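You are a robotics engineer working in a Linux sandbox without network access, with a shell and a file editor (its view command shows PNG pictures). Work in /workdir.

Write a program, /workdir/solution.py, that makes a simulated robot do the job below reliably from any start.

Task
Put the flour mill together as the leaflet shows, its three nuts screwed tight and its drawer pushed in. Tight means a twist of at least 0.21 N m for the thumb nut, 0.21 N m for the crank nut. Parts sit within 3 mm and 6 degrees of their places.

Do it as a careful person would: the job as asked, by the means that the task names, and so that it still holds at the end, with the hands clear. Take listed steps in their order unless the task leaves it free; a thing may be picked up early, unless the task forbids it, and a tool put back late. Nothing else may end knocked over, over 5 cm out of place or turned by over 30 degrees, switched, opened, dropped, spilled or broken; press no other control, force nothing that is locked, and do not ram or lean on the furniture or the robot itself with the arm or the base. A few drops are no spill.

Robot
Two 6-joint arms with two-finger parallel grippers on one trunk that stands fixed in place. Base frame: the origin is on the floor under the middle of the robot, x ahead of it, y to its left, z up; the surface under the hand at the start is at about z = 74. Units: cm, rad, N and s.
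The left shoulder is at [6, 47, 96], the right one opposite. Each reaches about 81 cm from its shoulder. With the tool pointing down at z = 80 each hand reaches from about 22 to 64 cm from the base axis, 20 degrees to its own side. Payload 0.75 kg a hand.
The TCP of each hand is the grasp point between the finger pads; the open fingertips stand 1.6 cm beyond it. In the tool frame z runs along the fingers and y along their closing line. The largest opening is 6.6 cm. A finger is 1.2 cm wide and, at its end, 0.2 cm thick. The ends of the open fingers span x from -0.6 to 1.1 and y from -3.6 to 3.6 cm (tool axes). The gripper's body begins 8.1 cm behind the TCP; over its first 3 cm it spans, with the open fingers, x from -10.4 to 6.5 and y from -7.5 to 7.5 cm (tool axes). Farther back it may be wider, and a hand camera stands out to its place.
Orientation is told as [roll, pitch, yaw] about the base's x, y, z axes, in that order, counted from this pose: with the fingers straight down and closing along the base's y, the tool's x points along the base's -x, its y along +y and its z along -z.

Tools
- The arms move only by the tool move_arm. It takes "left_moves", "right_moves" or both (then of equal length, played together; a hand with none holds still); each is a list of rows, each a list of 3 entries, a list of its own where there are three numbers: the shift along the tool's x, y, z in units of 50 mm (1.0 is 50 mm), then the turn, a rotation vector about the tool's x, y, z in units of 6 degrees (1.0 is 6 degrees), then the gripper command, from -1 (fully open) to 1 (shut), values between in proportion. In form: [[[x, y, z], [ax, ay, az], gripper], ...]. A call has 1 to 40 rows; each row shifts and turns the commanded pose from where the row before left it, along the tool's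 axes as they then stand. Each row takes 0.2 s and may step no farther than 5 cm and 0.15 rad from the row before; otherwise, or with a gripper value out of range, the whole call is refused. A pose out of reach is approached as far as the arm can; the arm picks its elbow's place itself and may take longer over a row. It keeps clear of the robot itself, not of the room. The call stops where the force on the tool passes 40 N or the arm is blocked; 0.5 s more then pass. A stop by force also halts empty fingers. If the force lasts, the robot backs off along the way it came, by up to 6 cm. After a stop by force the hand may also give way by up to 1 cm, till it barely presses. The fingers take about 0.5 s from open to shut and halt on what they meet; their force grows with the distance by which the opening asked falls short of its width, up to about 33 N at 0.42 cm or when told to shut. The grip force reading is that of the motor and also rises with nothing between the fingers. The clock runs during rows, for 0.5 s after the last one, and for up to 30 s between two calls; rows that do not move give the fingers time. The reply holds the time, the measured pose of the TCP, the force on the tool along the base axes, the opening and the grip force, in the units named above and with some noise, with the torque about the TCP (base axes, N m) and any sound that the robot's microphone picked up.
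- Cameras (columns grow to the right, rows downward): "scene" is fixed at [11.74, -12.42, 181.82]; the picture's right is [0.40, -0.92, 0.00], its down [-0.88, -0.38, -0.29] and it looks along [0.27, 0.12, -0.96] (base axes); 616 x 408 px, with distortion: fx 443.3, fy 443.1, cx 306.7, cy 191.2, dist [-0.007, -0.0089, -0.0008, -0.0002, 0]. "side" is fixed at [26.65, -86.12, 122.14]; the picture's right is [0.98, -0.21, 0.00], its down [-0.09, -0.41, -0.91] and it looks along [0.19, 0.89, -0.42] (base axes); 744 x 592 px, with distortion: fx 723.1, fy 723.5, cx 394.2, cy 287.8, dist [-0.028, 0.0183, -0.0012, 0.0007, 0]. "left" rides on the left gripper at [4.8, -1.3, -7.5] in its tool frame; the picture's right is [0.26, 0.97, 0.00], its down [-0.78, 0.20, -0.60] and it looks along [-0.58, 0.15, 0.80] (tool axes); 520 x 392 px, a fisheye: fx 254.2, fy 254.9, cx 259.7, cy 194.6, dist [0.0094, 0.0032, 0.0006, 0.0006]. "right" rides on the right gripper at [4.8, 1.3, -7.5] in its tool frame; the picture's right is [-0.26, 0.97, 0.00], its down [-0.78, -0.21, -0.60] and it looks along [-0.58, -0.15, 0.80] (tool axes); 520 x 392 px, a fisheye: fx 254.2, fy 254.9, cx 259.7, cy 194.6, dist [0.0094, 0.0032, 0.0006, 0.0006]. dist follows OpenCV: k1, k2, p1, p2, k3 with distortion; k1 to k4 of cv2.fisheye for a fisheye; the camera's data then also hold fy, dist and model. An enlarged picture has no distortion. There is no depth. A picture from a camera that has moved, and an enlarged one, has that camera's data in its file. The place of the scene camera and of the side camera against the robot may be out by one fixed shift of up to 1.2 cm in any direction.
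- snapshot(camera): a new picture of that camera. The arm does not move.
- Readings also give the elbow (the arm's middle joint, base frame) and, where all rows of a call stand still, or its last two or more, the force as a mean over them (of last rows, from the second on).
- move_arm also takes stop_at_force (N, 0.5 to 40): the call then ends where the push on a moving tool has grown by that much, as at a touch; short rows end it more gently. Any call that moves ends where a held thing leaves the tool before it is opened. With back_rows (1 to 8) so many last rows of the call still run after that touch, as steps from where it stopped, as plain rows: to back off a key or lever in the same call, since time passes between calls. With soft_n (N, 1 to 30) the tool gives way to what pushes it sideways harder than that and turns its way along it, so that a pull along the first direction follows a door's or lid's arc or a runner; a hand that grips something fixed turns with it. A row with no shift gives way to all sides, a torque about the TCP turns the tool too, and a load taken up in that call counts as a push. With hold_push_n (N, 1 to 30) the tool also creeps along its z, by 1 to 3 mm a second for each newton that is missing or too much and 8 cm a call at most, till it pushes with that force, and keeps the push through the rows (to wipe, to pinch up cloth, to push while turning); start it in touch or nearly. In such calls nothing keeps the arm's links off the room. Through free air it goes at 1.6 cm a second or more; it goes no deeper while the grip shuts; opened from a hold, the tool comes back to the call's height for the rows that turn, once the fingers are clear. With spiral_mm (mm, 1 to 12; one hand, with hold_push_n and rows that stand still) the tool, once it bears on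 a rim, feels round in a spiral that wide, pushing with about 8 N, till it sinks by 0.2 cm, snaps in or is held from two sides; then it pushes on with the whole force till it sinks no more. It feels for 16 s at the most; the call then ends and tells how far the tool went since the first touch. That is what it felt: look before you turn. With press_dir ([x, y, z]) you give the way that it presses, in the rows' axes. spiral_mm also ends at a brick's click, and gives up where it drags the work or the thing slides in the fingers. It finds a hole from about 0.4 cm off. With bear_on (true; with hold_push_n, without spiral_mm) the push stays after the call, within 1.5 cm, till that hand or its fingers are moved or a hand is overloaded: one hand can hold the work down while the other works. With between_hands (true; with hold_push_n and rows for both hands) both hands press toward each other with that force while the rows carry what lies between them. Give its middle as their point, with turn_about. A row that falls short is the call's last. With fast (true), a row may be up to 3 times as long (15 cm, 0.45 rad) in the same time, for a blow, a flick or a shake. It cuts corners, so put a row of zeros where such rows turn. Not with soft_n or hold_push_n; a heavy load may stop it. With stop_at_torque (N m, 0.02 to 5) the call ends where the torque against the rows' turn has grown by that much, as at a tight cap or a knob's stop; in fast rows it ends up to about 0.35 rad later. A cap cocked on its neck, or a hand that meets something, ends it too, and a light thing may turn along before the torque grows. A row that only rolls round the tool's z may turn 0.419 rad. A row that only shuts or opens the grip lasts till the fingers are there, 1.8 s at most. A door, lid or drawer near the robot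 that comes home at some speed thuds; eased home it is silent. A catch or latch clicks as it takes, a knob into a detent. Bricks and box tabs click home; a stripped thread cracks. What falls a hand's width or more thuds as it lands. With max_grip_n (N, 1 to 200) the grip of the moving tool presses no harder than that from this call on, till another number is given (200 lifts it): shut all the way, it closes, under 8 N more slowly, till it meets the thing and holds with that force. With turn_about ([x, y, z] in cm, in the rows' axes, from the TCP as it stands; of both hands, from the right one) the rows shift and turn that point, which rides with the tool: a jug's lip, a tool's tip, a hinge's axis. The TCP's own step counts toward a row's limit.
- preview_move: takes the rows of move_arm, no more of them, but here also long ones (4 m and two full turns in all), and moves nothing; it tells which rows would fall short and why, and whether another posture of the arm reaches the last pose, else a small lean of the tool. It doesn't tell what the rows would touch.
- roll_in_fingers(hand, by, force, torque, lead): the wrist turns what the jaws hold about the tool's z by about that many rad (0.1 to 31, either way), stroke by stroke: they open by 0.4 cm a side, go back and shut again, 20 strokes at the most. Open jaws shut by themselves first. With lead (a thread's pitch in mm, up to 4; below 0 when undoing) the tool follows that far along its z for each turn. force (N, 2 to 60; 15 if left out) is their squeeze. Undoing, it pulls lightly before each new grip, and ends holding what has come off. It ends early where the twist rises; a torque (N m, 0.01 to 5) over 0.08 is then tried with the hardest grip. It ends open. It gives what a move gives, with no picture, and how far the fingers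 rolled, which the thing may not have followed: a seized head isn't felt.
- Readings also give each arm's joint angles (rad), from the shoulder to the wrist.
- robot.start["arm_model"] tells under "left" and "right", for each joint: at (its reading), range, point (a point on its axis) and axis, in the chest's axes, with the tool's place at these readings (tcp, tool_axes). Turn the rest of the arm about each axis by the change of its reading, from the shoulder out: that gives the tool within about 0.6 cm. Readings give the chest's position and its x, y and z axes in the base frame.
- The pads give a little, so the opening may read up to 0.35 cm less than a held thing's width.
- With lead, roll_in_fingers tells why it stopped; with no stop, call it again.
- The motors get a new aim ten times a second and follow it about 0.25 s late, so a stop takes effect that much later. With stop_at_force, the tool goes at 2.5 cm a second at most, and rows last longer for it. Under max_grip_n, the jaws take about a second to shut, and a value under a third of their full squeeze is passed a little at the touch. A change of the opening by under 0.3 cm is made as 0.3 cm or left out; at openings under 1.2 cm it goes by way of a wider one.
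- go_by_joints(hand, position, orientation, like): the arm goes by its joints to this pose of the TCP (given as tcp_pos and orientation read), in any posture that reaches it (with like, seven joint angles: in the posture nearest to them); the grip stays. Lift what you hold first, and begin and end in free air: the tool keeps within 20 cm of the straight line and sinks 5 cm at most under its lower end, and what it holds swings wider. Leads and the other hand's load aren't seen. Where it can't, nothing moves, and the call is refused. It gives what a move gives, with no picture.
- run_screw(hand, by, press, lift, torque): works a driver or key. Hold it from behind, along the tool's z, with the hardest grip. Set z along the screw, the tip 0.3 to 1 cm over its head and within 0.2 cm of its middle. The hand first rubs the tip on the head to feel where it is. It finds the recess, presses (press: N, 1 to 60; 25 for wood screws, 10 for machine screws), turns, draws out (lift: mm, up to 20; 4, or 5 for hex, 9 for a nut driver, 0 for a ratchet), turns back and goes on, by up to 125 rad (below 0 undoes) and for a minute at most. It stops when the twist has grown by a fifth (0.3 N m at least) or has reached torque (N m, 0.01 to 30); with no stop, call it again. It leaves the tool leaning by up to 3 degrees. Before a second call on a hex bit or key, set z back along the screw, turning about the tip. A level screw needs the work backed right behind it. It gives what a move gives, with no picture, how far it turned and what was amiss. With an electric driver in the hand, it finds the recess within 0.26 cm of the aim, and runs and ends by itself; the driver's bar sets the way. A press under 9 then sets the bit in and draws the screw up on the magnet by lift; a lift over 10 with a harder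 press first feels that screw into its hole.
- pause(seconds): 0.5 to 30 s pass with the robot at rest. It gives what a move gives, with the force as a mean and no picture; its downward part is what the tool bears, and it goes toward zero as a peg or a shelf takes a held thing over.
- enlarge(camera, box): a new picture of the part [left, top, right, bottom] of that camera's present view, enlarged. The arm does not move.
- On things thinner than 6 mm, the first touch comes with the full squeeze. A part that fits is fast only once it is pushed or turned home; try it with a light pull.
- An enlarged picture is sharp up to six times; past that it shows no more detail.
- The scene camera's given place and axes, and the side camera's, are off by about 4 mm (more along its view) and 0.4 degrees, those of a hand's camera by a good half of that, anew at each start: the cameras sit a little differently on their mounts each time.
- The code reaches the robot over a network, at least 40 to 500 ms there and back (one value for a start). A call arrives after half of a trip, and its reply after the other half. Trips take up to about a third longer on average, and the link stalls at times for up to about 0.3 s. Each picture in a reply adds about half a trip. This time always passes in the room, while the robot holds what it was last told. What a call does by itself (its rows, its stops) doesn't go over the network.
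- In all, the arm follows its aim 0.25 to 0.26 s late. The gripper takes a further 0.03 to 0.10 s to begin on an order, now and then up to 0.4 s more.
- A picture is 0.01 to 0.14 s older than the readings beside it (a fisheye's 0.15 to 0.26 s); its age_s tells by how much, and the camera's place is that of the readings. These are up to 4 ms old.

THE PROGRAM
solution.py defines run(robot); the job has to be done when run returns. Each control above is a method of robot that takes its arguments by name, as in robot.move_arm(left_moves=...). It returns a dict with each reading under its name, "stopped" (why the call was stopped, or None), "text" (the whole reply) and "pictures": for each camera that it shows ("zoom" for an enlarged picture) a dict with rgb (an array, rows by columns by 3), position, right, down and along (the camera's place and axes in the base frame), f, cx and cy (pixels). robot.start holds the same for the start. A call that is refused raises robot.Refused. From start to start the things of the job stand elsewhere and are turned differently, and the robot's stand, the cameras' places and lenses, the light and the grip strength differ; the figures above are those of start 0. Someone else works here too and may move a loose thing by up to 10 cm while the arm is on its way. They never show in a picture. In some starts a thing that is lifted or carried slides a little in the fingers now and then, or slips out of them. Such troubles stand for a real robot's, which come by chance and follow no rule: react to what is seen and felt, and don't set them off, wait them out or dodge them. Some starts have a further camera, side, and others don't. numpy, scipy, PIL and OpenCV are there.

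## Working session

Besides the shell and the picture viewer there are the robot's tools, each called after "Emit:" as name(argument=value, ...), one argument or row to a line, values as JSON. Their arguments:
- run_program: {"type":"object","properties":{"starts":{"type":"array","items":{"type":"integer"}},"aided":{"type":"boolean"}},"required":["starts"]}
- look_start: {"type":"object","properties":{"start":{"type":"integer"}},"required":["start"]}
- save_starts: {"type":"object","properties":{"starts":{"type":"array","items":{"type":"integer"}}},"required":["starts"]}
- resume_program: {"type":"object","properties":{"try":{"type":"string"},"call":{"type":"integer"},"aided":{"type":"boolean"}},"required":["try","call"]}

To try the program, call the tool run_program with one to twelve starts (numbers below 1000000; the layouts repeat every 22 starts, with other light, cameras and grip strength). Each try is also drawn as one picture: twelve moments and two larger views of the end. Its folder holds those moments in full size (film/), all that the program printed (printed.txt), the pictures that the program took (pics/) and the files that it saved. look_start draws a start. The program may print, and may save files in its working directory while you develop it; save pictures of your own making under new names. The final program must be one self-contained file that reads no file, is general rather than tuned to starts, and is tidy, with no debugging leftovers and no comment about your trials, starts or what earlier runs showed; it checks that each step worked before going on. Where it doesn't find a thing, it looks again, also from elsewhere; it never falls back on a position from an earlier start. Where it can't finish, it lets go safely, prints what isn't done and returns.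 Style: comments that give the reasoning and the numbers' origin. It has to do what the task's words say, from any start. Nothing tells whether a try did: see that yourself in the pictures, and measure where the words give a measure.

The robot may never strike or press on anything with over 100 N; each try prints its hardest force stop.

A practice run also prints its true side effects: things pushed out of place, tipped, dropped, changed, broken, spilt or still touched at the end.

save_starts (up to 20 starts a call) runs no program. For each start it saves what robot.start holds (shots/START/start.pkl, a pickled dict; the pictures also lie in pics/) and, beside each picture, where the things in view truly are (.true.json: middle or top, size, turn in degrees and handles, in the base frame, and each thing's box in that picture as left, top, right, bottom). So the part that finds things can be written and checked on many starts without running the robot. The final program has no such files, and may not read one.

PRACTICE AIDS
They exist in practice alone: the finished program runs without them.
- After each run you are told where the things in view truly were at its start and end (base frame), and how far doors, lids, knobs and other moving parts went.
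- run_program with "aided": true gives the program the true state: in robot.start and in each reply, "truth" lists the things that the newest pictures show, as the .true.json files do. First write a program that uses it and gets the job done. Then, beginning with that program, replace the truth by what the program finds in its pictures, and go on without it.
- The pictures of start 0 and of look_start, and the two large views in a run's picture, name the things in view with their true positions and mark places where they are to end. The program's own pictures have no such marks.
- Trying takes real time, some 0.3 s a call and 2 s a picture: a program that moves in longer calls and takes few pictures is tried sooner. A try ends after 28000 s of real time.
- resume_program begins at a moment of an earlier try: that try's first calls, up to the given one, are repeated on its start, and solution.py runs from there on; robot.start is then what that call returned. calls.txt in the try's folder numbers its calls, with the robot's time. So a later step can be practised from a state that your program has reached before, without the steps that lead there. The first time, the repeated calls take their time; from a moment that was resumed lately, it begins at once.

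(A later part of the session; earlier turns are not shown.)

```bash
cd /workdir; cat src/10_math.py src/20_mesh.py src/30_vision.py
```

```text
import collections
import functools
import itertools
import math

import cv2
import numpy as np
from scipy.spatial import ConvexHull, cKDTree

# ---------------------------------------------------------------------------
# Poses: 4 x 4 matrices, in cm and rad
# ---------------------------------------------------------------------------

DEG = math.pi / 180
UP = np.array([0.0, 0.0, 1.0])
FINGERS_DOWN = np.diag([-1.0, 1.0, -1.0])  # the tool's axes at roll = pitch = yaw = 0
TABLE = 74.0                               # the table top's height, from the task


def norm(v):
    return float(np.linalg.norm(v))


def unit(v):
    v = np.asarray(v, float)
    return v / np.maximum(np.linalg.norm(v, axis=-1, keepdims=True), 1e-12)


def wrap(angle, period=2 * math.pi):
    return (angle + period / 2) % period - period / 2


def rot(vector):
    return cv2.Rodrigues(np.asarray(vector, float))[0]


def rot_vector(R):
    sine = np.array([R[2, 1] - R[1, 2], R[0, 2] - R[2, 0], R[1, 0] - R[0, 1]]) / 2
    cosine = (R[0, 0] + R[1, 1] + R[2, 2] - 1) / 2
    if cosine < -0.9:
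        return cv2.Rodrigues(np.ascontiguousarray(R[:3, :3]))[0].ravel()
    size = norm(sine)
    return sine if size < 1e-9 else sine * (math.atan2(size, cosine) / size)


def pose(place=(0, 0, 0), R=None):
    T = np.eye(4)
    T[:3, 3] = place
    if R is not None:
        T[:3, :3] = R
    return T


def flat(x, y, z, yaw=0.0):
    """The pose of something that stands upright."""
    return pose((x, y, z), rot((0, 0, yaw)))


def inverse(T):
    return pose(-T[:3, :3].T @ T[:3, 3], T[:3, :3].T)


def twist(six):
    """Shift and rotation vector as a pose."""
    return pose(six[:3], rot(six[3:]))


def untwist(T):
    return np.concatenate([T[:3, 3], rot_vector(T)])


def apply(T, points):
    return np.asarray(points, float) @ T[:3, :3].T + T[:3, 3]


def shifted(T, by):
    return pose(T[:3, 3] + by, T[:3, :3])


def between(A, B, share):
    """The pose that lies this share of the straight way from A to B."""
    turn = rot_vector(A[:3, :3].T @ B[:3, :3])
    return pose(A[:3, 3] + share * (B[:3, 3] - A[:3, 3]), A[:3, :3] @ rot(share * turn))


def yaw_of(T):
    return math.atan2(T[1, 0] - T[0, 1], T[0, 0] + T[1, 1])


def lean_of(T):
    return math.acos(min(1.0, max(-1.0, T[2, 2])))


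def tool_axes(heading, tilt, roll=0.0):
    """Fingers down, then swung out by `tilt` toward `heading`; they close level."""
    return rot((0, 0, heading)) @ rot((0, -tilt, 0)) @ FINGERS_DOWN @ rot((0, 0, roll))


def from_rpy(rpy):
    return rot((0, 0, rpy[2])) @ rot((0, rpy[1], 0)) @ rot((rpy[0], 0, 0)) @ FINGERS_DOWN


def to_rpy(R):
    R = R[:3, :3] @ FINGERS_DOWN
    return [math.atan2(R[2, 1], R[2, 2]), -math.asin(min(1.0, max(-1.0, R[2, 0]))),
            math.atan2(R[1, 0], R[0, 0])]



def adjoint(T):
    """Takes a twist in a child's axes to its parent's, T being the child's pose there."""
    (x, y, z), R = T[:3, 3], T[:3, :3]
    A = np.zeros((6, 6))
    A[:3, :3] = A[3:, 3:] = R
    A[:3, 3:] = np.array([[0, -z, y], [z, 0, -x], [-y, x, 0]]) @ R
    return A


def spun(T, angle):
    """The pose turned about its own z."""
    return T @ flat(0, 0, 0, angle)


def raised(T, by):
    return shifted(T, by * UP)


def sigmas(shift, turn):
    """Six standard deviations; each half is given as one number or three, the turns in degrees."""
    return np.concatenate([np.broadcast_to(shift, 3), np.broadcast_to(turn, 3) * DEG])


class Trouble(Exception):
    """A step cannot go on as it was planned."""

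# ---------------------------------------------------------------------------
# Meshes: what a thing hides, and which of its edges a camera can see
# ---------------------------------------------------------------------------

def circle(radius, x=0.0, y=0.0, n=32):
    """A polygon with the circle's mean radius, so that its outline has no bias."""
    a = np.arange(n) * 2 * math.pi / n
    radius = radius * (1 + math.pi ** 2 / (3 * n * n))
    return np.c_[x + radius * np.cos(a), y + radius * np.sin(a)]


def rectangle(width, depth, corner=0.0, x=0.0, y=0.0):
    points = []
    for k, (sx, sy) in enumerate(((1, 1), (-1, 1), (-1, -1), (1, -1))):
        for a in (k + np.linspace(0, 1, 5 if corner else 1)) * math.pi / 2:
            points.append((x + sx * (width / 2 - corner) + corner * math.cos(a),
                           y + sy * (depth / 2 - corner) + corner * math.sin(a)))
    return np.array(points)


def at_height(outline, z):
    return np.c_[outline, np.full(len(outline), float(z))]


class Mesh:
    """Triangles, and edges with the normals of the two faces that meet there."""

    def __init__(self):
        self.triangles = np.zeros((0, 3, 3))
        self.edges = np.zeros((0, 4, 3))   # start, end, normal, normal
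        self.crease = np.zeros(0, bool)    # shows also where it is not part of the outline

    def _add_edges(self, a, b, n0, n1, crease):
        keep = np.linalg.norm(a - b, axis=-1) > 1e-6
        self.edges = np.concatenate([self.edges, np.stack([a, b, n0, n1], -2)[keep]])
        self.crease = np.concatenate([self.crease, np.broadcast_to(crease, keep.shape)[keep]])

    def loft(self, rings, place=None, creases=True, edges=True):
        """A skin over counter-clockwise rings, listed from the underside up and over the top."""
        P = np.array(rings, float)
        if place is not None:
            P = apply(place, P)
        Q = np.roll(P, -1, 1)
        normal = unit(np.cross(Q[1:] - P[:-1], P[1:] - Q[:-1]))
        new = np.concatenate([np.stack([P[:-1], Q[:-1], Q[1:]], 2).reshape(-1, 3, 3),
                              np.stack([P[:-1], Q[1:], P[1:]], 2).reshape(-1, 3, 3)])
        area = np.linalg.norm(np.cross(new[:, 1] - new[:, 0], new[:, 2] - new[:, 0]), axis=1)
        self.triangles = np.concatenate([self.triangles, new[area > 1e-8]])
        if edges:
            for a, b, n0, n1 in ((P[1:-1], Q[1:-1], normal[:-1], normal[1:]),
                                 (P[:-1], P[1:], np.roll(normal, 1, 1), normal)):
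                sharp = (n0 * n1).sum(-1) < math.cos(32 * DEG)
                self._add_edges(a, b, n0, n1, sharp & creases)
        return self

    def lathe(self, profile, x=0.0, y=0.0, n=32, **how):
        """A turned part from its (radius, height) profile."""
        return self.loft([at_height(circle(r, x, y, n), z) for r, z in profile], **how)

    def prism(self, outline, low, high, bevel=0.0, **how):
        middle = outline.mean(0) + 0 * outline
        levels = [(outline, low), (outline, high)]
        if bevel:
            along = unit(np.roll(outline, -1, 0) - np.roll(outline, 1, 0))
            inner = outline - bevel * np.c_[along[:, 1], -along[:, 0]]
            levels = [(inner, low), (outline, low + bevel), (outline, high - bevel), (inner, high)]
        return self.loft([at_height(*level) for level in [(middle, low)] + levels + [(middle, high)]], **how)

    def lines(self, starts, ends, normal):
        """Edges that lie in a face with this normal."""
        normal = np.tile(np.asarray(normal, float), (len(starts), 1))
        self._add_edges(np.asarray(starts, float), np.asarray(ends, float), normal, normal, True)
        return self

    def mark(self, outline, z):
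        """The rim of a hole in a face that looks up."""
        rim = at_height(outline, z)
        return self.lines(rim, np.roll(rim, -1, 0), UP)

    def hull(self, points):
        """A convex lump that only hides things."""
        points = np.asarray(points, float)
        shell = ConvexHull(points)
        new = points[shell.simplices]
        inward = (np.cross(new[:, 1] - new[:, 0], new[:, 2] - new[:, 0]) * shell.equations[:, :3]).sum(1) < 0
        new[inward] = new[inward][:, ::-1]
        self.triangles = np.concatenate([self.triangles, new])
        return self

    def middle(self):
        return (self.triangles.min((0, 1)) + self.triangles.max((0, 1))) / 2

    def radius(self):
        return float(np.linalg.norm(self.triangles - self.middle, axis=-1).max())

    def cloud(self, spacing=0.6):
        """Points all over the surface, about this far apart."""
        points = []
        for a, b, c in self.triangles:
            n, m = (int(norm(side) / spacing * 1.5) + 2 for side in (b - a, c - a))
            u, v = (g.ravel() for g in np.meshgrid(np.linspace(0, 1, n), np.linspace(0, 1, m)))
            inside = u + v <= 1.001
            points.append(a + np.outer(u[inside], b - a) + np.outer(v[inside], c - a))
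        points = np.concatenate(points)
        return points[np.unique(np.round(points / spacing), axis=0, return_index=True)[1]]


# ---------------------------------------------------------------------------
# Pictures: finding a mesh's edges in them
# ---------------------------------------------------------------------------

class Picture:
    """One picture with its lens. Points are given in the camera's own axes."""

    def __init__(self, data):
        self.rgb = np.asarray(data["rgb"])[..., :3]
        self.height, self.width = self.rgb.shape[:2]
        self.f, self.fy = data["f"], data.get("fy", data["f"])
        self.centre = np.array([data["cx"], data["cy"]])
        self.model, self.dist = data.get("model"), data.get("dist")
        u, _, v = np.linalg.svd(np.array([data["right"], data["down"], data["along"]], float).T)
        self.told = pose(data["position"], u @ v)
        # The root evens out the contrast of black and of bright parts.
        self.tone = np.sqrt(self.rgb.astype(np.float32) + 12)
        self._blurred, self._fields = {}, {}

    def project(self, points):
        x, y, z = np.moveaxis(np.asarray(points, float), -1, 0)
        k = self.dist
        if self.model == "fisheye":
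            r = np.maximum(np.hypot(x, y), 1e-9)
            t = np.arctan2(r, z)
            scale = t * (1 + k[0] * t ** 2 + k[1] * t ** 4 + k[2] * t ** 6 + k[3] * t ** 8) / r
            x, y = x * scale, y * scale
        else:
            z = np.maximum(z, 1e-3)
            x, y = x / z, y / z
            if k is not None:
                r2 = np.minimum(x * x + y * y, 1.5)
                g = 1 + k[0] * r2 + k[1] * r2 ** 2 + k[4] * r2 ** 3
                x, y = (x * g + 2 * k[2] * x * y + k[3] * (r2 + 2 * x * x),
                        y * g + k[2] * (r2 + 2 * y * y) + 2 * k[3] * x * y)
        return np.stack([self.f * x, self.fy * y], -1) + self.centre

    def ray(self, pixels):
        pixels = np.asarray(pixels, float)
        aim = pixels
        for _ in range(6):
            x, y = np.moveaxis((aim - self.centre) / (self.f, self.fy), -1, 0)
            if self.model == "fisheye":
                t = np.maximum(np.hypot(x, y), 1e-9)
                ray = np.stack([x * np.sin(t) / t, y * np.sin(t) / t, np.cos(t)], -1)
            else:
                ray = unit(np.stack([x, y, np.ones_like(x)], -1))
            aim = aim + pixels - self.project(ray)
        return ray

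    def holds(self, pixels, margin=3):
        inside = ((pixels >= margin) & (pixels <= (self.width - 1 - margin, self.height - 1 - margin))).all(-1)
        if self.model == "fisheye":  # beyond 64 degrees lies the lens's dark rim
            inside &= np.linalg.norm(pixels - self.centre, axis=-1) < 1.12 * self.f
        return inside

    def blurred(self, sigma):
        if sigma not in self._blurred:
            self._blurred[sigma] = cv2.GaussianBlur(self.tone, (0, 0), sigma)
        return self._blurred[sigma]

    def fields(self, shrink):
        """For eight directions, how clearly an edge runs across each at each pixel (0 to 1)."""
        if shrink not in self._fields:
            size = (self.width // shrink, self.height // shrink)
            small = cv2.resize(self.tone[:size[1] * shrink, :size[0] * shrink], size, interpolation=cv2.INTER_AREA)
            small = cv2.GaussianBlur(small, (0, 0), 0.8)
            gx, gy = cv2.Sobel(small, cv2.CV_32F, 1, 0, scale=1 / 8), cv2.Sobel(small, cv2.CV_32F, 0, 1, scale=1 / 8)
            xx, xy, yy = (gx * gx).mean(2), (gx * gy).mean(2), (gy * gy).mean(2)
            power = xx + yy + 1e-9
            strength = power / (power + 0.01 + 2 * np.median(power))
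            layers = []
            for a in np.arange(8) * math.pi / 8:
                share = (xx * math.cos(a) ** 2 + xy * math.sin(2 * a) + yy * math.sin(a) ** 2) / power
                layer = strength * share ** 6
                # What is as strong all around is texture, not an edge.
                layers.append(cv2.GaussianBlur(layer, (0, 0), 0.7) - 0.7 * cv2.blur(layer, (11, 11)))
            self._fields[shrink] = layers
        return self._fields[shrink]

    def edges_across(self, pixels, normals, reach):
        """Along each normal: the offsets of the picture's edges, and their clearness (0 if none)."""
        stride = max(1.0, reach / 14)
        steps = np.arange(-int(reach / stride) - 2, int(reach / stride) + 3) * stride
        tangents = np.c_[-normals[:, 1], normals[:, 0]]
        grid = (pixels[:, None, None] + steps[None, :, None, None] * normals[:, None, None]
                + (np.arange(-2, 3) * 1.5 * stride ** 0.5)[None, None, :, None] * tangents[:, None, None])
        grid = grid.astype(np.float32).reshape(len(pixels), -1, 2)
        strip = cv2.remap(self.blurred(round(0.7 * stride, 1)), grid, None, cv2.INTER_LINEAR,
                          borderMode=cv2.BORDER_REPLICATE).reshape(len(pixels), len(steps), 5, 3)
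        profile = strip.mean(2)
        across = np.linalg.norm(profile[:, 2:] - profile[:, :-2], axis=-1) / 2
        along = np.linalg.norm(strip[:, 1:-1, 3:].sum(2) - strip[:, 1:-1, :2].sum(2), axis=-1) / 9
        before, here, after = across[:, :-2], across[:, 1:-1], across[:, 2:]
        floor = max(0.05, 2.5 * np.quantile(across, 0.3))
        peak = (here >= before) & (here > after) & (here > floor) & (here > 1.8 * along[:, 1:-1] * stride ** 0.5)
        offsets = steps[2:-2] + stride * 0.5 * (before - after) / np.minimum(before - 2 * here + after, -1e-6)
        return np.where(peak, offsets, 0.0), np.where(peak, here ** 2 / (here ** 2 + 6 * floor ** 2), 0.0)


def hidden(points, triangles, slack=0.12):
    """Which points lie behind one of the triangles; all in the camera's axes."""
    normal = np.cross(triangles[:, 1] - triangles[:, 0], triangles[:, 2] - triangles[:, 0])
    level = (normal * triangles[:, 0]).sum(1)
    facing = (level < 0) & (triangles[:, :, 2].max(1) > 0.5)
    triangles, normal, level = triangles[facing], normal[facing], level[facing]
    result = np.zeros(len(points), bool)
    if not len(points) or not len(triangles):
        return result
    spots = (points[:, :2] / points[:, 2:]).astype(np.float32)
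    corners = (triangles[:, :, :2] / np.maximum(triangles[:, :, 2:], 1e-3)).astype(np.float32)
    low, high = corners.min(1), corners.max(1)
    near = np.flatnonzero((high >= spots.min(0)).all(1) & (low <= spots.max(0)).all(1))
    x, y = spots[:, :1], spots[:, 1:]
    i, j = np.nonzero((x >= low[near, 0]) & (x <= high[near, 0]) & (y >= low[near, 1]) & (y <= high[near, 1]))
    j = near[j]
    sides = np.cross(triangles, np.roll(triangles, -1, 1))
    inside = (np.einsum("nk,nsk->ns", points[i], sides[j]) < 0).all(1)
    i, j = i[inside], j[inside]
    share = level[j] / np.minimum((normal[j] * points[i]).sum(1), -1e-12)
    result[i[(1 - share) * np.linalg.norm(points[i], axis=1) > slack]] = True
    return result


def outline(picture, mesh, T, screens=None, spacing=6.0, most=700, margin=3):
    """Points on the mesh's visible edges, with the edges' directions, in the mesh's own axes.

    T is the mesh's pose in the camera's axes, `screens` are other things' triangles there.
    """
    a, b, n0, n1 = np.moveaxis(mesh.edges, 1, 0)
    sight = unit(inverse(T)[:3, 3] - (a + b) / 2)
    f0, f1 = (n0 * sight).sum(1), (n1 * sight).sum(1)
    shown = (f0 * f1 < 0) | (mesh.crease & (np.minimum(f0, f1) > 0.03))
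    a, b = a[shown], b[shown]
    ends = apply(T, np.stack([a, b]))
    length = np.linalg.norm(unit(ends[0]) - unit(ends[1]), axis=1) * picture.f
    total = np.cumsum(length)
    if not len(total) or total[-1] < spacing:
        return np.zeros((0, 3)), np.zeros((0, 3))
    marks = np.arange(spacing / 2, total[-1], spacing)
    k = np.searchsorted(total, marks)
    points = b[k] + ((total[k] - marks) / length[k])[:, None] * (a[k] - b[k])
    seen = apply(T, points)
    keep = np.flatnonzero((seen[:, 2] > 1.0) & picture.holds(picture.project(seen), margin))
    if len(keep) > 2 * most:
        keep = keep[np.linspace(0, len(keep) - 1, 2 * most).astype(int)]
    own = apply(T, mesh.triangles)
    keep = keep[~hidden(seen[keep], own if screens is None else np.concatenate([own, screens]))]
    return points[keep], unit(b[k] - a[k])[keep]


def in_picture(picture, T, points, directions):
    """The points' pixels, and their edges' normals there."""
    pixels = picture.project(apply(T, points))
    along = unit(picture.project(apply(T, points + 0.01 * directions)) - pixels)
    return pixels, np.c_[-along[:, 1], along[:, 0]]


def slide_scores(picture, pixels, normals, reach, shrink):
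    """How well the edges match for each shift of up to `reach` pixels, in steps of `shrink`."""
    layers = picture.fields(shrink)
    height, width = layers[0].shape
    n = int(reach / shrink) + 1
    scores = np.zeros((2 * n + 1, 2 * n + 1), np.float32)
    kinds = np.round(np.arctan2(normals[:, 1], normals[:, 0]) * 8 / math.pi).astype(int) % 8
    for (x, y), kind in zip(np.round((pixels + 0.5) / shrink - 0.5).astype(int).tolist(), kinds.tolist()):
        x0, x1, y0, y1 = max(x - n, 0), min(x + n + 1, width), max(y - n, 0), min(y + n + 1, height)
        if x0 < x1 and y0 < y1:
            scores[y0 - y + n:y1 - y + n, x0 - x + n:x1 - x + n] += layers[kind][y0:y1, x0:x1]
    return scores / max(len(pixels), 1), np.arange(-n, n + 1) * float(shrink)


def pixel_slopes(picture, T, points, normals):
    """How far each point moves along its normal in the picture for a twist of the mesh."""
    seen = apply(T, points)
    pixels = picture.project(seen)
    slope = np.stack([((picture.project(seen + 1e-3 * T[:3, k]) - pixels) * normals).sum(1)
                      for k in range(3)], 1) / 1e-3
    return np.c_[slope, np.cross(points, slope)]


def snap(offsets, clearness, moved, sigma):
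    """For each point the likely offset of its edge in the picture, and how sure that match is."""
    weights = clearness * np.exp(-0.5 * ((offsets - moved[:, None]) / sigma) ** 2)
    total = weights.sum(1)
    return (weights * offsets).sum(1) / np.maximum(total, 1e-9), total / (total + 0.15)
```

```bash
cd /workdir; cat src/40_shapes.py src/45_belief.py
```

```text
# ---------------------------------------------------------------------------
# Shapes. The sizes (cm) were measured in enlarged pictures of the kit and of
# the hand. A part's origin is on its axis, at its foot.
# ---------------------------------------------------------------------------

STUD_X, STUD_TOP, PLATE_TOP = 5.6, 19.0, 6.8
CRANK_ARM = 9.55


def base_mesh():
    """The studs stand on the x axis; the drawer's opening faces -y."""
    mesh = Mesh().prism(rectangle(17, 12.4, 0.4), 0, 1.2, bevel=0.12, creases=False)
    mesh.prism(rectangle(15, 11.2, 0.4), 5.8, PLATE_TOP)
    mesh.prism(rectangle(6.1, 0.8, y=4.8), 1.2, 5.8, edges=False)
    for side in (-1, 1):
        mesh.prism(rectangle(3.96, 10.4, x=side * 5.02), 1.2, 5.8)
        mesh.lathe([(0.3, PLATE_TOP), (0.3, STUD_TOP - 0.2), (0.17, STUD_TOP), (0, STUD_TOP)],
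                   side * STUD_X, n=20, creases=False)
        mesh.mark(rectangle(1.75, 0.6, y=side * 1.78), PLATE_TOP)
    return mesh.mark(circle(0.83), PLATE_TOP)


def bushing_mesh():
    return Mesh().lathe([(0.525, 0), (0.72, 0), (0.8, 0.08), (0.8, 1.15), (1.3, 1.15), (1.3, 1.9),
                         (0.525, 1.9), (0.525, 0)])


def spindle_mesh():
    mesh = Mesh().lathe([(0, 0), (0.4, 0), (0.5, 0.1), (0.5, 1.8), (1.0, 1.8), (1.0, 2.3), (0, 2.3)], n=24)
    mesh.prism(rectangle(1.1, 1.1), 2.3, 4.76)
    mesh.lathe([(0.5, 4.76), (0.5, 12.57), (0, 12.57)], n=24)
    mesh.prism(rectangle(0.65, 0.65), 12.57, 14.37)
    return mesh.lathe([(0.29, 14.37), (0.29, 15.3), (0.17, 15.5), (0, 15.5)], n=20, creases=False)


def burr_mesh():
    mesh = Mesh().lathe([(0.7, 0), (2.05, 0), (2.05, 0.5), (1.46, 2.0), (1.2, 2.0)], creases=False)
    mesh.lathe([(1.2, 2.0), (1.2, 3.2), (0.7, 3.2)])
    return mesh.mark(rectangle(1.17, 1.17), 3.2)


def housing_mesh():
    middle, end = 2.72, 1.15
    a = math.acos((middle - end) / STUD_X)
    arcs = [(STUD_X, end, np.linspace(-a, a, 9)), (0, middle, np.linspace(a, math.pi - a, 5))]
    half = np.concatenate([np.c_[x + r * np.cos(t), r * np.sin(t)] for x, r, t in arcs])
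    flange = np.concatenate([half, -half])
    bore = 2.25 * unit(flange)
    mesh = Mesh().loft([at_height(*level) for level in ((bore, 0), (flange, 0), (flange, 0.76), (bore, 0.76))])
    mesh.lathe([(2.9, 0.76), (2.9, 4.6), (2.28, 4.6), (2.28, 0)], n=40)
    for side in (-1, 1):
        mesh.mark(circle(0.37, side * STUD_X, n=20), 0.76)
    return mesh


def hopper_mesh():
    return Mesh().lathe([(1.85, 0), (2.2, 0), (2.2, 0.68), (2.68, 0.68), (2.68, 2.3), (4.4, 4.7), (4.4, 5.3),
                         (4.15, 5.3), (4.15, 4.8), (1.85, 1.7), (1.85, 0)], n=48)


def spacer_mesh():
    return Mesh().lathe([(0.35, 0), (0.8, 0), (0.8, 8.8), (0.35, 8.8), (0.35, 0)], n=24)


def bridge_mesh():
    mesh = Mesh().prism(rectangle(13.8, 3, 0.5), 0, 1)
    for x, r in ((-STUD_X, 0.355), (0, 0.83), (STUD_X, 0.355)):
        mesh.mark(circle(r, x, n=24), 1)
    return mesh


def crank_mesh():
    """The hub is at the origin, the knob on the x axis."""
    mesh = Mesh().lathe([(0, 0), (1.08, 0), (1.08, 1.8), (0, 1.8)]).mark(rectangle(0.72, 0.72), 1.8)
    mesh.prism(rectangle(CRANK_ARM - 1.2, 1.3, x=CRANK_ARM / 2 + 0.1), 1.15, 1.69)
    mesh.lathe([(0, 0), (0.875, 0), (0.875, 1.8), (0, 1.8)], CRANK_ARM, n=24)
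    return mesh.lathe([(0.65, 1.8), (0.93, 3.04), (1.3, 4.03), (1.3, 5.14), (1.09, 5.41), (0.65, 5.8), (0, 5.8)],
                      CRANK_ARM, n=24, creases=False)


def thumb_nut_mesh():
    return Mesh().lathe([(0.33, 0), (0.77, 0), (0.77, 0.5), (1.4, 0.5), (1.4, 1.42), (1.32, 1.5),
                         (0.41, 1.5), (0.33, 1.42), (0.33, 0)])


def crank_nut_mesh():
    a = np.arange(48) * 2 * math.pi / 48
    star = (1.5 - 0.058 * (1 - np.cos(8 * a)))[:, None] * np.c_[np.cos(a), np.sin(a)]
    mesh = Mesh().lathe([(0, 0), (0.885, 0), (0.885, 1.38)])
    return mesh.loft([at_height(star * k, z) for k, z in
                      ((0, 1.38), (1, 1.38), (1, 2.4), (0.92, 2.52), (0.35, 2.7), (0, 2.7))], creases=False)


def drawer_mesh():
    """The knob points along -y; the origin is under the middle of the whole length."""
    outer, inner = rectangle(5.8, 9.09, y=1.505), rectangle(4.86, 8.62, y=1.27)
    mesh = Mesh().loft([at_height(*level) for level in
                        ((0 * outer, 0), (outer, 0), (outer, 4.19), (inner, 4.19), (inner, 0.49), (0 * inner, 0.49))])
    mesh.prism(rectangle(6.8, 0.77, y=-3.425), 0, 4.4)
    return mesh.lathe([(0.48, 0), (0.48, 0.9), (1.0, 1.17), (1.0, 2.22), (0, 2.22)], n=24,
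                      place=pose((0, -3.81, 2.4), rot((math.pi / 2, 0, 0))))


def board_mesh():
    return Mesh().prism(rectangle(25, 22, 0.4), 0, 2.0, bevel=0.1, creases=False)


# A finger's cross sections: z, least x, greatest x, and its back's distance from half the gap.
FINGER = [(-8.1, -1.86, 1.98, 2.58), (-6.0, -1.82, 1.95, 2.56), (-5.75, -2.35, 2.42, 2.56),
          (-5.3, -2.58, 2.69, 2.65), (-4.8, -2.42, 2.76, 2.56), (-4.0, -2.13, 2.01, 2.42),
          (-3.0, -1.77, 1.75, 2.19), (-2.0, -1.415, 1.554, 1.748), (1.554, -0.133, 0.847, 0.185)]
TIP, PAD_X, WIDEST = 1.554, 0.33, 6.6


@functools.lru_cache(40)
def finger_mesh(gap, edges_from=-9.0):
    """Both fingers. Their inner faces fall back by 1 in 10 from the tips and have a three-cornered window."""
    mesh = Mesh()
    for side in (1, -1):
        def face(z):
            return side * (gap / 2 - 0.01 + 0.1 * (TIP - max(z, -6.0)))
        rings = []
        for z, a, b, back in FINGER:
            low, high = sorted((face(z), side * (gap / 2 + back)))
            rings.append(at_height(np.array([(b, high), (a, high), (a, low), (b, low)]), z))
        mesh.loft([0 * rings[0] + rings[0].mean(0)] + rings + [0 * rings[-1] + rings[-1].mean(0)], creases=False)
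        mesh.lines([(0.236, face(-0.19), -0.19)] * 2, [(-0.408, face(-2), -2), (0.579, face(-2), -2)], (0, -side, 0))
    keep = mesh.edges[:, :2, 2].min(1) > edges_from
    mesh.edges, mesh.crease = mesh.edges[keep], mesh.crease[keep]
    return mesh


@functools.lru_cache(40)
def finger_cloud(gap):
    return finger_mesh(gap).cloud(0.45)


def block(xs, ys, zs):
    return [(x, y, z) for x in xs for y in ys for z in zs]


def palm_mesh(camera_y):
    """The rail, the motor, the camera on its stick and the bracket opposite it."""
    return (Mesh().hull(block((-2.6, 2.9), (-7.5, 7.5), (-11, -8.1)))
            .hull(block((-3, 2.5), (-2.6, 2.6), (-20, -11)))
            .hull(block((4.4, 6.6), (camera_y - 1.2, camera_y + 1.2), (-9.3, -6.7)))
            .hull(block((2.9, 4.4), (camera_y - 0.5, camera_y + 0.5), (-9.3, -8.1)))
            .hull(block((-10.6, -6), (-2.4, 2.4), (-14, -8.9)) + block((-3,), (-1.5, 1.5), (-13, -11))))
# ---------------------------------------------------------------------------
# Belief: one Kalman filter over the poses of parts and cameras and over the
# arms' hidden errors. Whatever a picture shows thus also improves the rest.
# ---------------------------------------------------------------------------

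class Belief:
    def __init__(self):
        self.cov = np.zeros((0, 0))
        self.owners = []

    def add(self, owner, spread):
        index = np.arange(len(self.cov), len(self.cov) + len(spread))
        self.cov = np.pad(self.cov, (0, len(spread)))
        self.cov[index, index] = np.square(spread)
        self.owners.append((owner, index))
        return index

    def forget(self, index, spread):
        self.cov[index] = self.cov[:, index] = 0
        self.cov[index, index] = np.square(spread)

    def update(self, slopes, surprise, noise):
        shared = self.cov @ slopes.T
        gain = np.linalg.solve(slopes @ shared + noise, shared.T).T
        self.cov = self.cov - gain @ shared.T
        self.cov = (self.cov + self.cov.T) / 2
        change = gain @ surprise
        for owner, index in self.owners:
            owner.nudge(change[index])


class Frame:
    """An uncertain pose that rides on its parent, or stands in the room."""

    def __init__(self, belief, parent, local, spread):
        self.belief, self.parent, self.local = belief, parent, local
        self.index = belief.add(self, spread)

    @property
    def pose(self):
        return self.parent.pose @ self.local if self.parent else self.local

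    def slopes(self):
        """The twist of this frame for each of the belief's errors."""
        if self.parent:
            J = adjoint(inverse(self.local)) @ self.parent.slopes()
        else:
            J = np.zeros((6, len(self.belief.cov)))
        J[:, self.index] += np.eye(6)
        return J

    def seen_from(self, other):
        """This frame's pose in the other's axes, and its slopes."""
        T = inverse(other.pose) @ self.pose
        return T, self.slopes() - adjoint(inverse(T)) @ other.slopes()

    def nudge(self, change):
        self.local = self.local @ twist(change)

    def loosen(self, spread, about=None):
        """Allow for an unseen move; its spread may be given in the axes of another pose."""
        A = np.eye(6) if about is None else adjoint(inverse(self.pose) @ about)
        self.belief.cov[np.ix_(self.index, self.index)] += A @ np.diag(np.square(spread)) @ A.T

    def reset(self, parent, local, spread):
        self.parent, self.local = parent, local
        self.belief.forget(self.index, spread)

    def hang_on(self, parent):
        """From now on ride on this parent, or stand in the room."""
        self.local, J = self.seen_from(parent) if parent else (self.pose, self.slopes())
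        self.parent = parent
        A = np.eye(len(self.belief.cov))
        A[self.index] = J
        self.belief.cov = A @ self.belief.cov @ A.T

    def settle(self, local, spread):
        """Take in that the frame is known to have this pose in its parent's axes."""
        J = np.zeros((6, len(self.belief.cov)))
        J[:, self.index] = np.eye(6)
        self.belief.update(J, untwist(inverse(self.local) @ local), np.diag(np.square(spread)))
```

```bash
cd /workdir; cat src/50_arm.py
```

```text
# ---------------------------------------------------------------------------
# An arm. Its angles here are: waist (azimuth), upper arm (from the vertical),
# elbow's bend, forearm's roll, wrist's bend and the tool's roll.
# ---------------------------------------------------------------------------

# Links, the upper arm's crook and the joints' ranges are those of robot.start["arm_model"].
LINKS, CROOK = np.array([30.585, 30.0, 19.973]), 0.197
# Elbow and wrist keep a little bent: stretched out they could not take up the sag.
LEAST = np.array([-2.9, -1.5, 0.25, -2.9, 0.25, -2.95])
MOST = np.array([2.9, 1.38, 2.8, 2.9, 2.13, 2.95])
# A joint stops short of its aim by its sag and its friction (rad, and rad per N m of weight).
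SAG = np.array([0, 2.03, 1.65, 8.0, 2.0, 0]) / 1000
STICK = np.array([2.5, 4.6, 3.5, 3.0, 3.0, 3.0]) / 1000
STICK_BY_LOAD = np.array([0, 1.0, 1.0, 0, 0, 0]) / 1000
# The hidden error: joint offsets, flex under weight, link lengths, shoulder, tool, and a rest
# that changes with the posture.
HIDDEN = np.concatenate([np.array([1.2, 0.8, 0.8, 2.5, 2.5, 3.0]) * DEG, [0.0005, 0.002, 0.005], [0.15, 0.15],
                         sigmas(0.4, 0.3), sigmas(0.04, 0.12), sigmas(0.07, 0.15)])


def turn_y(a):
    c, s = math.cos(a), math.sin(a)
    return np.array([[c, 0, s], [0, 1, 0], [-s, 0, c]])


def turn_z(a):
    c, s = math.cos(a), math.sin(a)
    return np.array([[c, -s, 0], [s, c, 0], [0, 0, 1]])


def chain(q, links=LINKS):
    """Seen from the shoulder: the tool's pose, and a point on each joint and its axis."""
    waist = turn_z(q[0])
    forearm = waist @ turn_y(q[1] + q[2])
    rolled = forearm @ turn_z(q[3])
    R = rolled @ turn_y(q[4]) @ turn_z(q[5])
    elbow = links[0] * (waist @ turn_y(q[1]))[:, 2]
    wrist = elbow + links[1] * forearm[:, 2]
    return (pose(wrist + links[2] * R[:, 2], R), np.array([0 * UP, 0 * UP, elbow, wrist, wrist, wrist]),
            np.array([UP, waist[:, 1], waist[:, 1], forearm[:, 2], rolled[:, 1], R[:, 2]]))


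def unchain(T, links=LINKS):
    """The angles for a pose seen from the shoulder, and how far it lies out of reach."""
    x, y, z = T[:3, 3] - links[2] * T[:3, 2]
    span = math.sqrt(x * x + y * y + z * z)
    bend = math.acos(min(1.0, max(-1.0, (span ** 2 - links[0] ** 2 - links[1] ** 2) / (2 * links[0] * links[1]))))
    upper = math.atan2(math.hypot(x, y), z) - math.atan2(links[1] * math.sin(bend), links[0] + links[1] * math.cos(bend))
    waist = math.atan2(y, x)
    R = (turn_z(waist) @ turn_y(upper + bend)).T @ T[:3, :3]
    q = [waist, upper, bend, math.atan2(R[1, 2], R[0, 2]), math.atan2(math.hypot(R[0, 2], R[1, 2]), R[2, 2]),
         math.atan2(R[2, 1], -R[2, 0])]
    return np.array(q), max(0.0, span - links[0] - links[1])


def joint_slopes(q, point=(0, 0, 0)):
    """How each joint moves a point of the tool and turns the tool, in the room's axes."""
    T, points, axes = chain(q)
    return np.concatenate([np.cross(axes, apply(T, point) - points).T, axes.T])


def weight_torques(q):
    """N m on each joint from upper arm, forearm and hand, taken as three point masses (kg)."""
    T, points, axes = chain(q)
    torques = np.zeros(6)
    for mass, place, n in ((0.93, 0.74 * points[2], 2), (1.14, 0.47 * points[2] + 0.53 * points[3], 4),
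                           (0.96, apply(T, (-2, 0, -10)), 6)):
        lever = place - points[:n]
        torques[:n] += 0.0981 * mass * (lever[:, 0] * axes[:n, 1] - lever[:, 1] * axes[:n, 0])
    return torques


def link_mesh(q):
    """Upper arm and forearm as square beams, seen from the shoulder."""
    _, points, axes = chain(q)
    mesh = Mesh()
    for a, b in ((points[1], points[2]), (points[2], points[3])):
        across = np.array([axes[1], np.cross(unit(b - a), axes[1])])
        mesh.hull([end + 4 * np.array(corner) @ across for end in (a, b + 4 * unit(b - a))
                   for corner in itertools.product((-1, 1), repeat=2)])
    return mesh


class Arm:
    """Knows where its tool truly is, and drives it there in spite of sag and friction."""

    def __init__(self, robot, belief, side):
        self.robot, self.belief, self.side = robot, belief, side
        self.sign = 1 if side == "left" else -1
        self.shoulder = np.array([6.0, 47.0 * self.sign, 96.0])
        self.hidden = np.zeros(len(HIDDEN))
        self.index = belief.add(self, HIDDEN)
        self.q = None
        self.take(robot.start)
        self.aim = self.q.copy()          # the angles last commanded
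        self.way = np.zeros(6)            # the way each joint last went
        self.extra = np.zeros((2, 6))     # learnt lag beyond the model, going down and going up
        self.opening = WIDEST
        self.held = None
        self.palm = palm_mesh(-1.3 * self.sign)
        self.palm_cloud = self.palm.cloud(0.8)

    # --- what is known

    def take(self, reply):
        self.reply = reply
        self.gap = reply[self.side + "_finger_gap"]
        self.read(pose(reply[self.side + "_tcp_pos"], from_rpy(reply[self.side + "_orientation"])))

    def read(self, told):
        q = unchain(shifted(told, -self.shoulder))[0]
        if self.q is not None:  # the farther the arm goes, the less of the unexplained error stays
            keep = math.exp(-norm(q - self.q) ** 1.5 / 0.5)
            rest, cov = self.index[-6:], self.belief.cov
            self.hidden[-6:] *= keep
            cov[rest] *= keep
            cov[:, rest] *= keep
            cov[rest, rest] += (1 - keep ** 2) * HIDDEN[-6:] ** 2
        self.q, self._pose = q, None

    def nudge(self, change):
        self.hidden += change
        self._pose = None

    def loosen(self, spread):
        self.belief.cov[self.index[-6:], self.index[-6:]] += np.square(spread)

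    def _errors(self, q):
        h = self.hidden
        bent = h[:6].copy()
        bent[[1, 2, 4]] += h[6:9] * (weight_torques(q)[[1, 2, 4]] - (9, 5, 0))
        return bent, LINKS + (h[9], h[10], 0), pose(self.shoulder) @ twist(h[11:17]), twist(h[17:23] + h[23:])

    def pose_at(self, q):
        bent, links, shoulder, tool = self._errors(q)
        return shoulder @ chain(q + bent, links)[0] @ tool

    @property
    def pose(self):
        if self._pose is None:
            self._pose = self.pose_at(self.q)
        return self._pose

    def slopes(self):
        T, points, _ = chain(self.q + self.hidden[:6])
        back = T[:3, :3].T
        joints = np.kron(np.eye(2), back) @ joint_slopes(self.q + self.hidden[:6])
        links = np.pad(back @ unit([points[2], points[3] - points[2]]).T, ((0, 3), (0, 0)))
        J = np.zeros((6, len(self.belief.cov)))
        J[:, self.index] = np.hstack([joints, joints[:, [1, 2, 4]] * (weight_torques(self.q)[[1, 2, 4]] - (9, 5, 0)),
                                      links, adjoint(inverse(T)), np.eye(6), np.eye(6)])
        return J

    def angles_for(self, T, slack=0.0):
        """The readings at which the tool truly has this pose, or None if they are out of range."""
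        q = unchain(shifted(T, -self.shoulder))[0]
        bent, links, shoulder, tool = self._errors(q)
        q, beyond = unchain(inverse(shoulder) @ T @ inverse(tool), links)
        q = q - self._errors(q - bent)[0]
        return None if beyond or (q < LEAST - slack).any() or (q > MOST + slack).any() else q

    def need(self, T):
        q = self.angles_for(T, 0.09)
        if q is None:
            raise Trouble(f"a pose is out of the {self.side} arm's reach")
        return q

    # --- moving

    def friction(self, q):
        return STICK + STICK_BY_LOAD * np.abs(weight_torques(q))

    def lag(self, q, way):
        learnt = self.extra.mean(0) + way * (self.extra[1] - self.extra[0]) / 2
        return way * self.friction(q) - SAG * weight_torques(q) + learnt

    def row(self, shift=(0, 0, 0), turn=(0, 0, 0)):
        return [[float(v) / 5 for v in shift], [float(v) / (6 * DEG) for v in turn],
                float(np.clip(1 - 2 * self.opening / WIDEST, -1, 1))]

    def rows_to(self, aims):
        rows, here = [], chain(self.aim)[0]
        for aim in aims:
            goal = chain(aim)[0]
            whole = untwist(inverse(here) @ goal)
            for left in range(int(max(norm(whole[:3]) / 4.8, norm(whole[3:]) / 0.145)) + 1, 0, -1):
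                step = between(here, goal, 1 / left)
                rows.append(self.row(*untwist(inverse(here) @ step).reshape(2, 3)))
                here = step
        self.aim = np.array(aims[-1])
        return rows

    def aims_for(self, path):
        """The commands that bring the joints along these angles; a joint that is to stay keeps its own."""
        aims, aim, before = [], self.aim, self.q
        for q in path:
            moves = np.abs(q - before) > 1e-6
            self.way = np.where(moves, np.sign(q - before), self.way)
            aim, before = np.where(moves, q + self.lag(q, self.way), aim), q
            aims.append(aim)
        return aims

    def send(self, rows, **options):
        for first in range(0, len(rows), 40):
            self.take(self.robot.move_arm(**{self.side + "_moves": rows[first:first + 40]}, **options))
            if self.reply["stopped"]:
                self.rest()
                raise Trouble(f"the {self.side} arm was stopped: {self.reply['stopped']}")

    def follow(self, path, free=True):
        """Go along a list of angles. In free air the lag that remains is learnt."""
        moves = np.abs(path[-1] - (path[-2] if len(path) > 1 else self.q)) > 1e-6
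        self.send(self.rows_to(self.aims_for(path)))
        if free:
            for joint in np.flatnonzero(moves):
                self.extra[int(self.way[joint] > 0), joint] += 0.7 * (path[-1] - self.q)[joint]
            self.extra = np.clip(self.extra, -0.025, 0.025)

    def rest(self):
        """Command the pose at which the arm stands, after a call that left its command unknown."""
        self.way = np.zeros(6)
        self.aim = self.q + self.lag(self.q, self.way)
        T = shifted(chain(self.aim)[0], self.shoulder)
        a = self.aim * (-self.sign, 1, 1, -self.sign, 1, -self.sign)
        self.take(self.robot.go_by_joints(hand=self.side, position=T[:3, 3].tolist(), orientation=to_rpy(T),
                                          like=[a[0], a[1] - CROOK, 0.0, a[2] + CROOK, a[3], a[4], a[5]]))

    def line(self, goal, step=1.0, start=None):
        """The angles along the straight way to a pose, `step` cm to a row."""
        start = self.pose if start is None else start
        whole = untwist(inverse(start) @ goal)
        n = int(max(norm(whole[:3]) / step, norm(whole[3:]) / (0.05 * step))) + 1
        return [self.need(between(start, goal, k / n)) for k in range(1, n + 1)]

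    def miss(self, goal, point):
        """How far a point of the tool, and the tool's axes, are from the goal; in the room's axes."""
        return np.concatenate([apply(goal, point) - apply(self.pose, point),
                               rot_vector(goal[:3, :3] @ self.pose[:3, :3].T)])

    def edge_to(self, goal, point, scale, step=0.5, free=True):
        """A short, exact move. A joint that turns back or barely moves ends less surely than one that
        goes on, so such joints stay still where the others can make up for them."""
        want = self.need(goal) - self.q
        J = joint_slopes(self.q, point) / scale[:, None]
        friction, best = self.friction(self.q), (np.inf, None)
        for used in itertools.product(*[(True,) if abs(w) > 0.03 else (False, True) for w in want]):
            used, change = np.array(used), np.zeros(6)
            A = J[:, used]
            change[used] = np.linalg.solve(A.T @ A + np.eye(used.sum()), A.T @ J @ want)
            doubt = used * (0.0005 + 0.2 * friction * (np.sign(change) != self.way))
            cost = np.sum((J @ (change - want)) ** 2) + np.sum((J * doubt) ** 2)
            if cost < best[0]:
                best = cost, change
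        if best[1].any():
            n = int(norm(self.miss(goal, point)[:3]) / step) + 1
            path = [self.q + best[1] * k / n for k in range(1, n + 1)]
            self.follow(path, free)

    def home_in(self, goal, point, scale, tries=5):
        """Edge to the goal till the miss is within the scale."""
        for _ in range(tries):
            if np.abs(self.miss(goal, point) / scale).max() < 1.3:
                return True
            self.edge_to(goal, point, scale)
        return np.abs(self.miss(goal, point) / scale).max() < 2

    def grip(self, opening, **options):
        self.opening = min(opening, WIDEST)
        self.send([self.row()] * 2, **options)
```

```bash
cd /workdir; cat src/60_world.py
```

```text
# ---------------------------------------------------------------------------
# Seeing: fitting the shapes to pictures, and keeping track of everything
# ---------------------------------------------------------------------------

def search(picture, points, directions, T, root):
    """The twist, within the prior whose root is given, at which the edges match the picture best.

    All shifts in the picture are tried at once, for a few steps along the two ways in which the
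    prior changes the outline most.
    """
    pixels, normals = in_picture(picture, T, points, directions)
    flow = np.stack([pixel_slopes(picture, T, points, np.tile(axis, (len(points), 1))) @ root
                     for axis in np.eye(2)], 1)
    shift = flow.mean(0)
    spread = shift @ shift.T + np.eye(2)
    _, size, modes = np.linalg.svd(np.einsum("nk,nkj->nj", normals, flow - shift), full_matrices=False)
    size /= math.sqrt(len(points))
    reach = min(3.5 * math.sqrt(np.linalg.eigvalsh(spread)[1]), 0.6 * picture.width)
    if reach < 5 and size[0] < 1.5:
        return np.zeros(6), 1
    shrink = int(np.clip(max(reach / 30, size[0] / 4, size[1] / 2) + 1, 1, max(1, pixels.std(0).min() / 6)))
    counts = [min(int(2.5 * s / (2.0 * shrink) + 0.5), most) for s, most in zip(size, (7, 2))]
    few = slice(None, None, len(points) // 200 + 1)
    best = -np.inf, None
    for a, b in itertools.product(*[np.linspace(-2.5, 2.5, 2 * n + 1) if n else (0,) for n in counts]):
        trial, turned = in_picture(picture, T @ twist(root @ (a * modes[0] + b * modes[1])), points, directions)
        trial += pixels.mean(0) - trial.mean(0)
        scores, steps = slide_scores(picture, trial[few], turned[few], reach, shrink)
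        grid = np.stack(np.meshgrid(steps, steps), -1)
        scores = scores - 0.003 * (a * a + b * b + (grid @ np.linalg.inv(spread) * grid).sum(-1))
        if scores.max() > best[0]:
            best = scores.max(), trial + grid.reshape(-1, 2)[scores.argmax()]
    x = np.zeros(6)
    A = flow.reshape(-1, 6) / (shrink * math.sqrt(len(points) / 20))
    for _ in range(3):
        rest = best[1] - picture.project(apply(T @ twist(root @ x), points))
        x += np.linalg.solve(A.T @ A + np.eye(6), A.T @ rest.ravel() / (shrink * math.sqrt(len(points) / 20)) - x)
    return root @ x, shrink


Match = collections.namedtuple("Match", "twist slopes surprise support oddness count")


def fit(picture, mesh, T, prior, screens):
    """Fit a mesh, expected at T in the camera's axes. None if too little of it is in view."""
    root = np.linalg.cholesky(prior + np.diag(sigmas(0.003, 0.01) ** 2))
    scale = picture.f / norm(apply(T, mesh.middle))          # pixels to the cm
    spacing = float(np.clip(0.1 * scale, 2.0, 5.0))
    points, directions = outline(picture, mesh, T, screens, spacing)
    if len(points) < 20:
        return None
    x, shrink = search(picture, points, directions, T, root)
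    fine = max(0.8, 0.012 * scale)                           # the shapes are good to about 0.12 mm
    stiffness = np.linalg.inv(root @ root.T)
    for sigma in np.geomspace(max(2.0 * shrink, 2.2 * fine), fine, 4):
        start = T @ twist(x)
        points, directions = outline(picture, mesh, start, screens, spacing)
        if len(points) < 20:
            return None
        pixels, normals = in_picture(picture, start, points, directions)
        offsets, clearness = picture.edges_across(pixels, normals, max(4.0, 3 * sigma))
        J, change = pixel_slopes(picture, start, points, normals), np.zeros(6)
        for _ in range(4):
            found, sure = snap(offsets, clearness, J @ change, sigma)
            # Neighbours err alike: all points together count as 30 independent ones at most.
            weights = sure * min(0.3, 30 / (sure.sum() + 1e-9)) / min(sigma, 2 * fine) ** 2
            H, g = J.T @ (J * weights[:, None]), J.T @ (weights * found)
            change = np.linalg.solve(H + stiffness, g - stiffness @ x)
        before, x = x, untwist(twist(x) @ twist(change))
    values, vectors = np.linalg.eigh(root.T @ H @ root)
    values = np.sqrt(np.maximum(values, 1e-9))
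    A = (vectors * values).T @ np.linalg.inv(root)
    surprise = A @ (x - change) + (vectors / values).T @ root.T @ g
    return Match(x, A, surprise, float(sure.mean()), math.sqrt(x @ stiffness @ x), len(points))


class Thing(Frame):
    def __init__(self, belief, kind, mesh):
        super().__init__(belief, None, np.eye(4), np.ones(6))
        self.kind, self.mesh, self.cloud = kind, mesh, mesh.cloud(0.45)
        self.known = False


class Camera(Frame):
    def __init__(self, belief, name, data, arm=None):
        self.name, self.lens, self.arm = name, Picture(data), arm
        if arm:
            self.told = inverse(shifted(chain(arm.q)[0], arm.shoulder)) @ self.lens.told
            super().__init__(belief, arm, self.told, sigmas((0.16, 0.16, 0.3), 0.25))
        else:
            super().__init__(belief, None, self.lens.told, sigmas((0.6, 0.6, 0.9), 0.45))


ON_TABLE = sigmas((0.02, 0.02, 0.01), (0.05, 0.05, 0.1))


class World:
    def __init__(self, robot):
        self.robot, self.belief = robot, Belief()
        self.arms = [Arm(robot, self.belief, side) for side in ("left", "right")]
        self.cameras = {name: Camera(self.belief, name, data, next((a for a in self.arms if a.side == name), None))
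                        for name, data in robot.start["pictures"].items()}
        self.things = []

    def add(self, kind, mesh):
        self.things.append(Thing(self.belief, kind, mesh))
        return self.things[-1]

    def other(self, arm):
        return self.arms[arm is self.arms[0]]

    def shoot(self, name, points=None, border=0.0):
        """A new picture; given points in the room, an enlargement of where they are (None if out of view)."""
        camera = self.cameras[name]
        lens = camera.lens
        if points is None:
            data = self.robot.snapshot(camera=name)["pictures"][name]
        else:
            seen = apply(inverse(camera.pose), points)
            pixels = lens.project(seen)
            inside = (seen[:, 2] > 0) & lens.holds(pixels, 0)
            if inside.sum() < 5:
                return None
            pad = border * lens.f / np.linalg.norm(seen[inside], axis=1).min() + 2
            low, high = pixels[inside].min(0) - pad, pixels[inside].max(0) + pad
            half = np.maximum((high - low) / 2, lens.height / 12)   # sharp up to six times
            box = np.clip([(low + high) / 2 - half, (low + high) / 2 + half], 0, (lens.width, lens.height))
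            if lens.model == "fisheye" and half.max() > 150:  # hardly larger than the whole picture
                return self.shoot(name)
            data = self.robot.enlarge(camera=name, box=[int(round(v)) for v in box.ravel()])["pictures"]["zoom"]
        picture = Picture(data)
        picture.camera = camera
        if camera.arm:
            camera.arm.read(picture.told @ inverse(camera.told))
        return picture

    def screens(self, camera, thing):
        """The triangles of all that may hide the thing, in the camera's axes."""
        view = inverse(camera.pose)
        middle = apply(view @ thing.pose, thing.mesh.middle)
        pieces = [(t.mesh, t.pose) for t in self.things if t.known and t is not thing]
        for arm in self.arms:
            pieces.append((finger_mesh(round(arm.gap, 2)), arm.pose))
            if arm is not camera.arm:
                pieces += [(arm.palm, arm.pose), (link_mesh(arm.q), pose(arm.shoulder))]
        triangles = [np.zeros((0, 3, 3))]
        for mesh, T in pieces:
            centre = apply(view @ T, mesh.middle)
            share = np.clip(centre @ middle / (middle @ middle), 0, 1)
            if norm(centre - share * middle) < mesh.radius + thing.mesh.radius + 2:
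                triangles.append(apply(view @ T, mesh.triangles))
        return np.concatenate(triangles)

    def match(self, picture, thing, wider=None):
        T, J = thing.seen_from(picture.camera)
        prior = J @ self.belief.cov @ J.T
        if wider is not None:
            prior = prior + np.diag(np.square(wider))
        return fit(picture, thing.mesh, T, prior, self.screens(picture.camera, thing))

    def see(self, picture, thing, least=0.3):
        """Take in what the picture shows of the thing. False if it is not there, None if out of view."""
        match = self.match(picture, thing) if picture else None
        if match is None:
            return None
        if match.support < least or match.oddness > 5.5:
            return False
        self.belief.update(match.slopes @ thing.seen_from(picture.camera)[1], match.surprise, np.eye(6))
        return True

    def look(self, name, *things, border=0.6):
        """One picture that is filled by these things; tells for each whether it was found."""
        picture = self.shoot(name, np.concatenate([apply(t.pose, t.cloud[::5]) for t in things]), border)
        return [self.see(picture, thing) for thing in things]

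    def set_camera(self, arm):
        """Learn how the hand's camera sits on its mount from where it sees the fingers."""
        camera = self.cameras[arm.side]
        for opening in (WIDEST, 3.0):
            arm.grip(opening)
            picture = self.shoot(arm.side, apply(arm.pose, block((-1, 1.3), (-opening / 2 - 0.7, opening / 2 + 0.7), (-1.5, 1.6))))
            T = inverse(camera.local)
            J = np.zeros((6, len(self.belief.cov)))
            J[:, camera.index] = -adjoint(camera.local)
            match = fit(picture, finger_mesh(round(arm.gap, 2), -2.5), T, J @ self.belief.cov @ J.T, None)
            if match and match.support > 0.3:
                self.belief.update(match.slopes @ J, match.surprise, np.eye(6))
```

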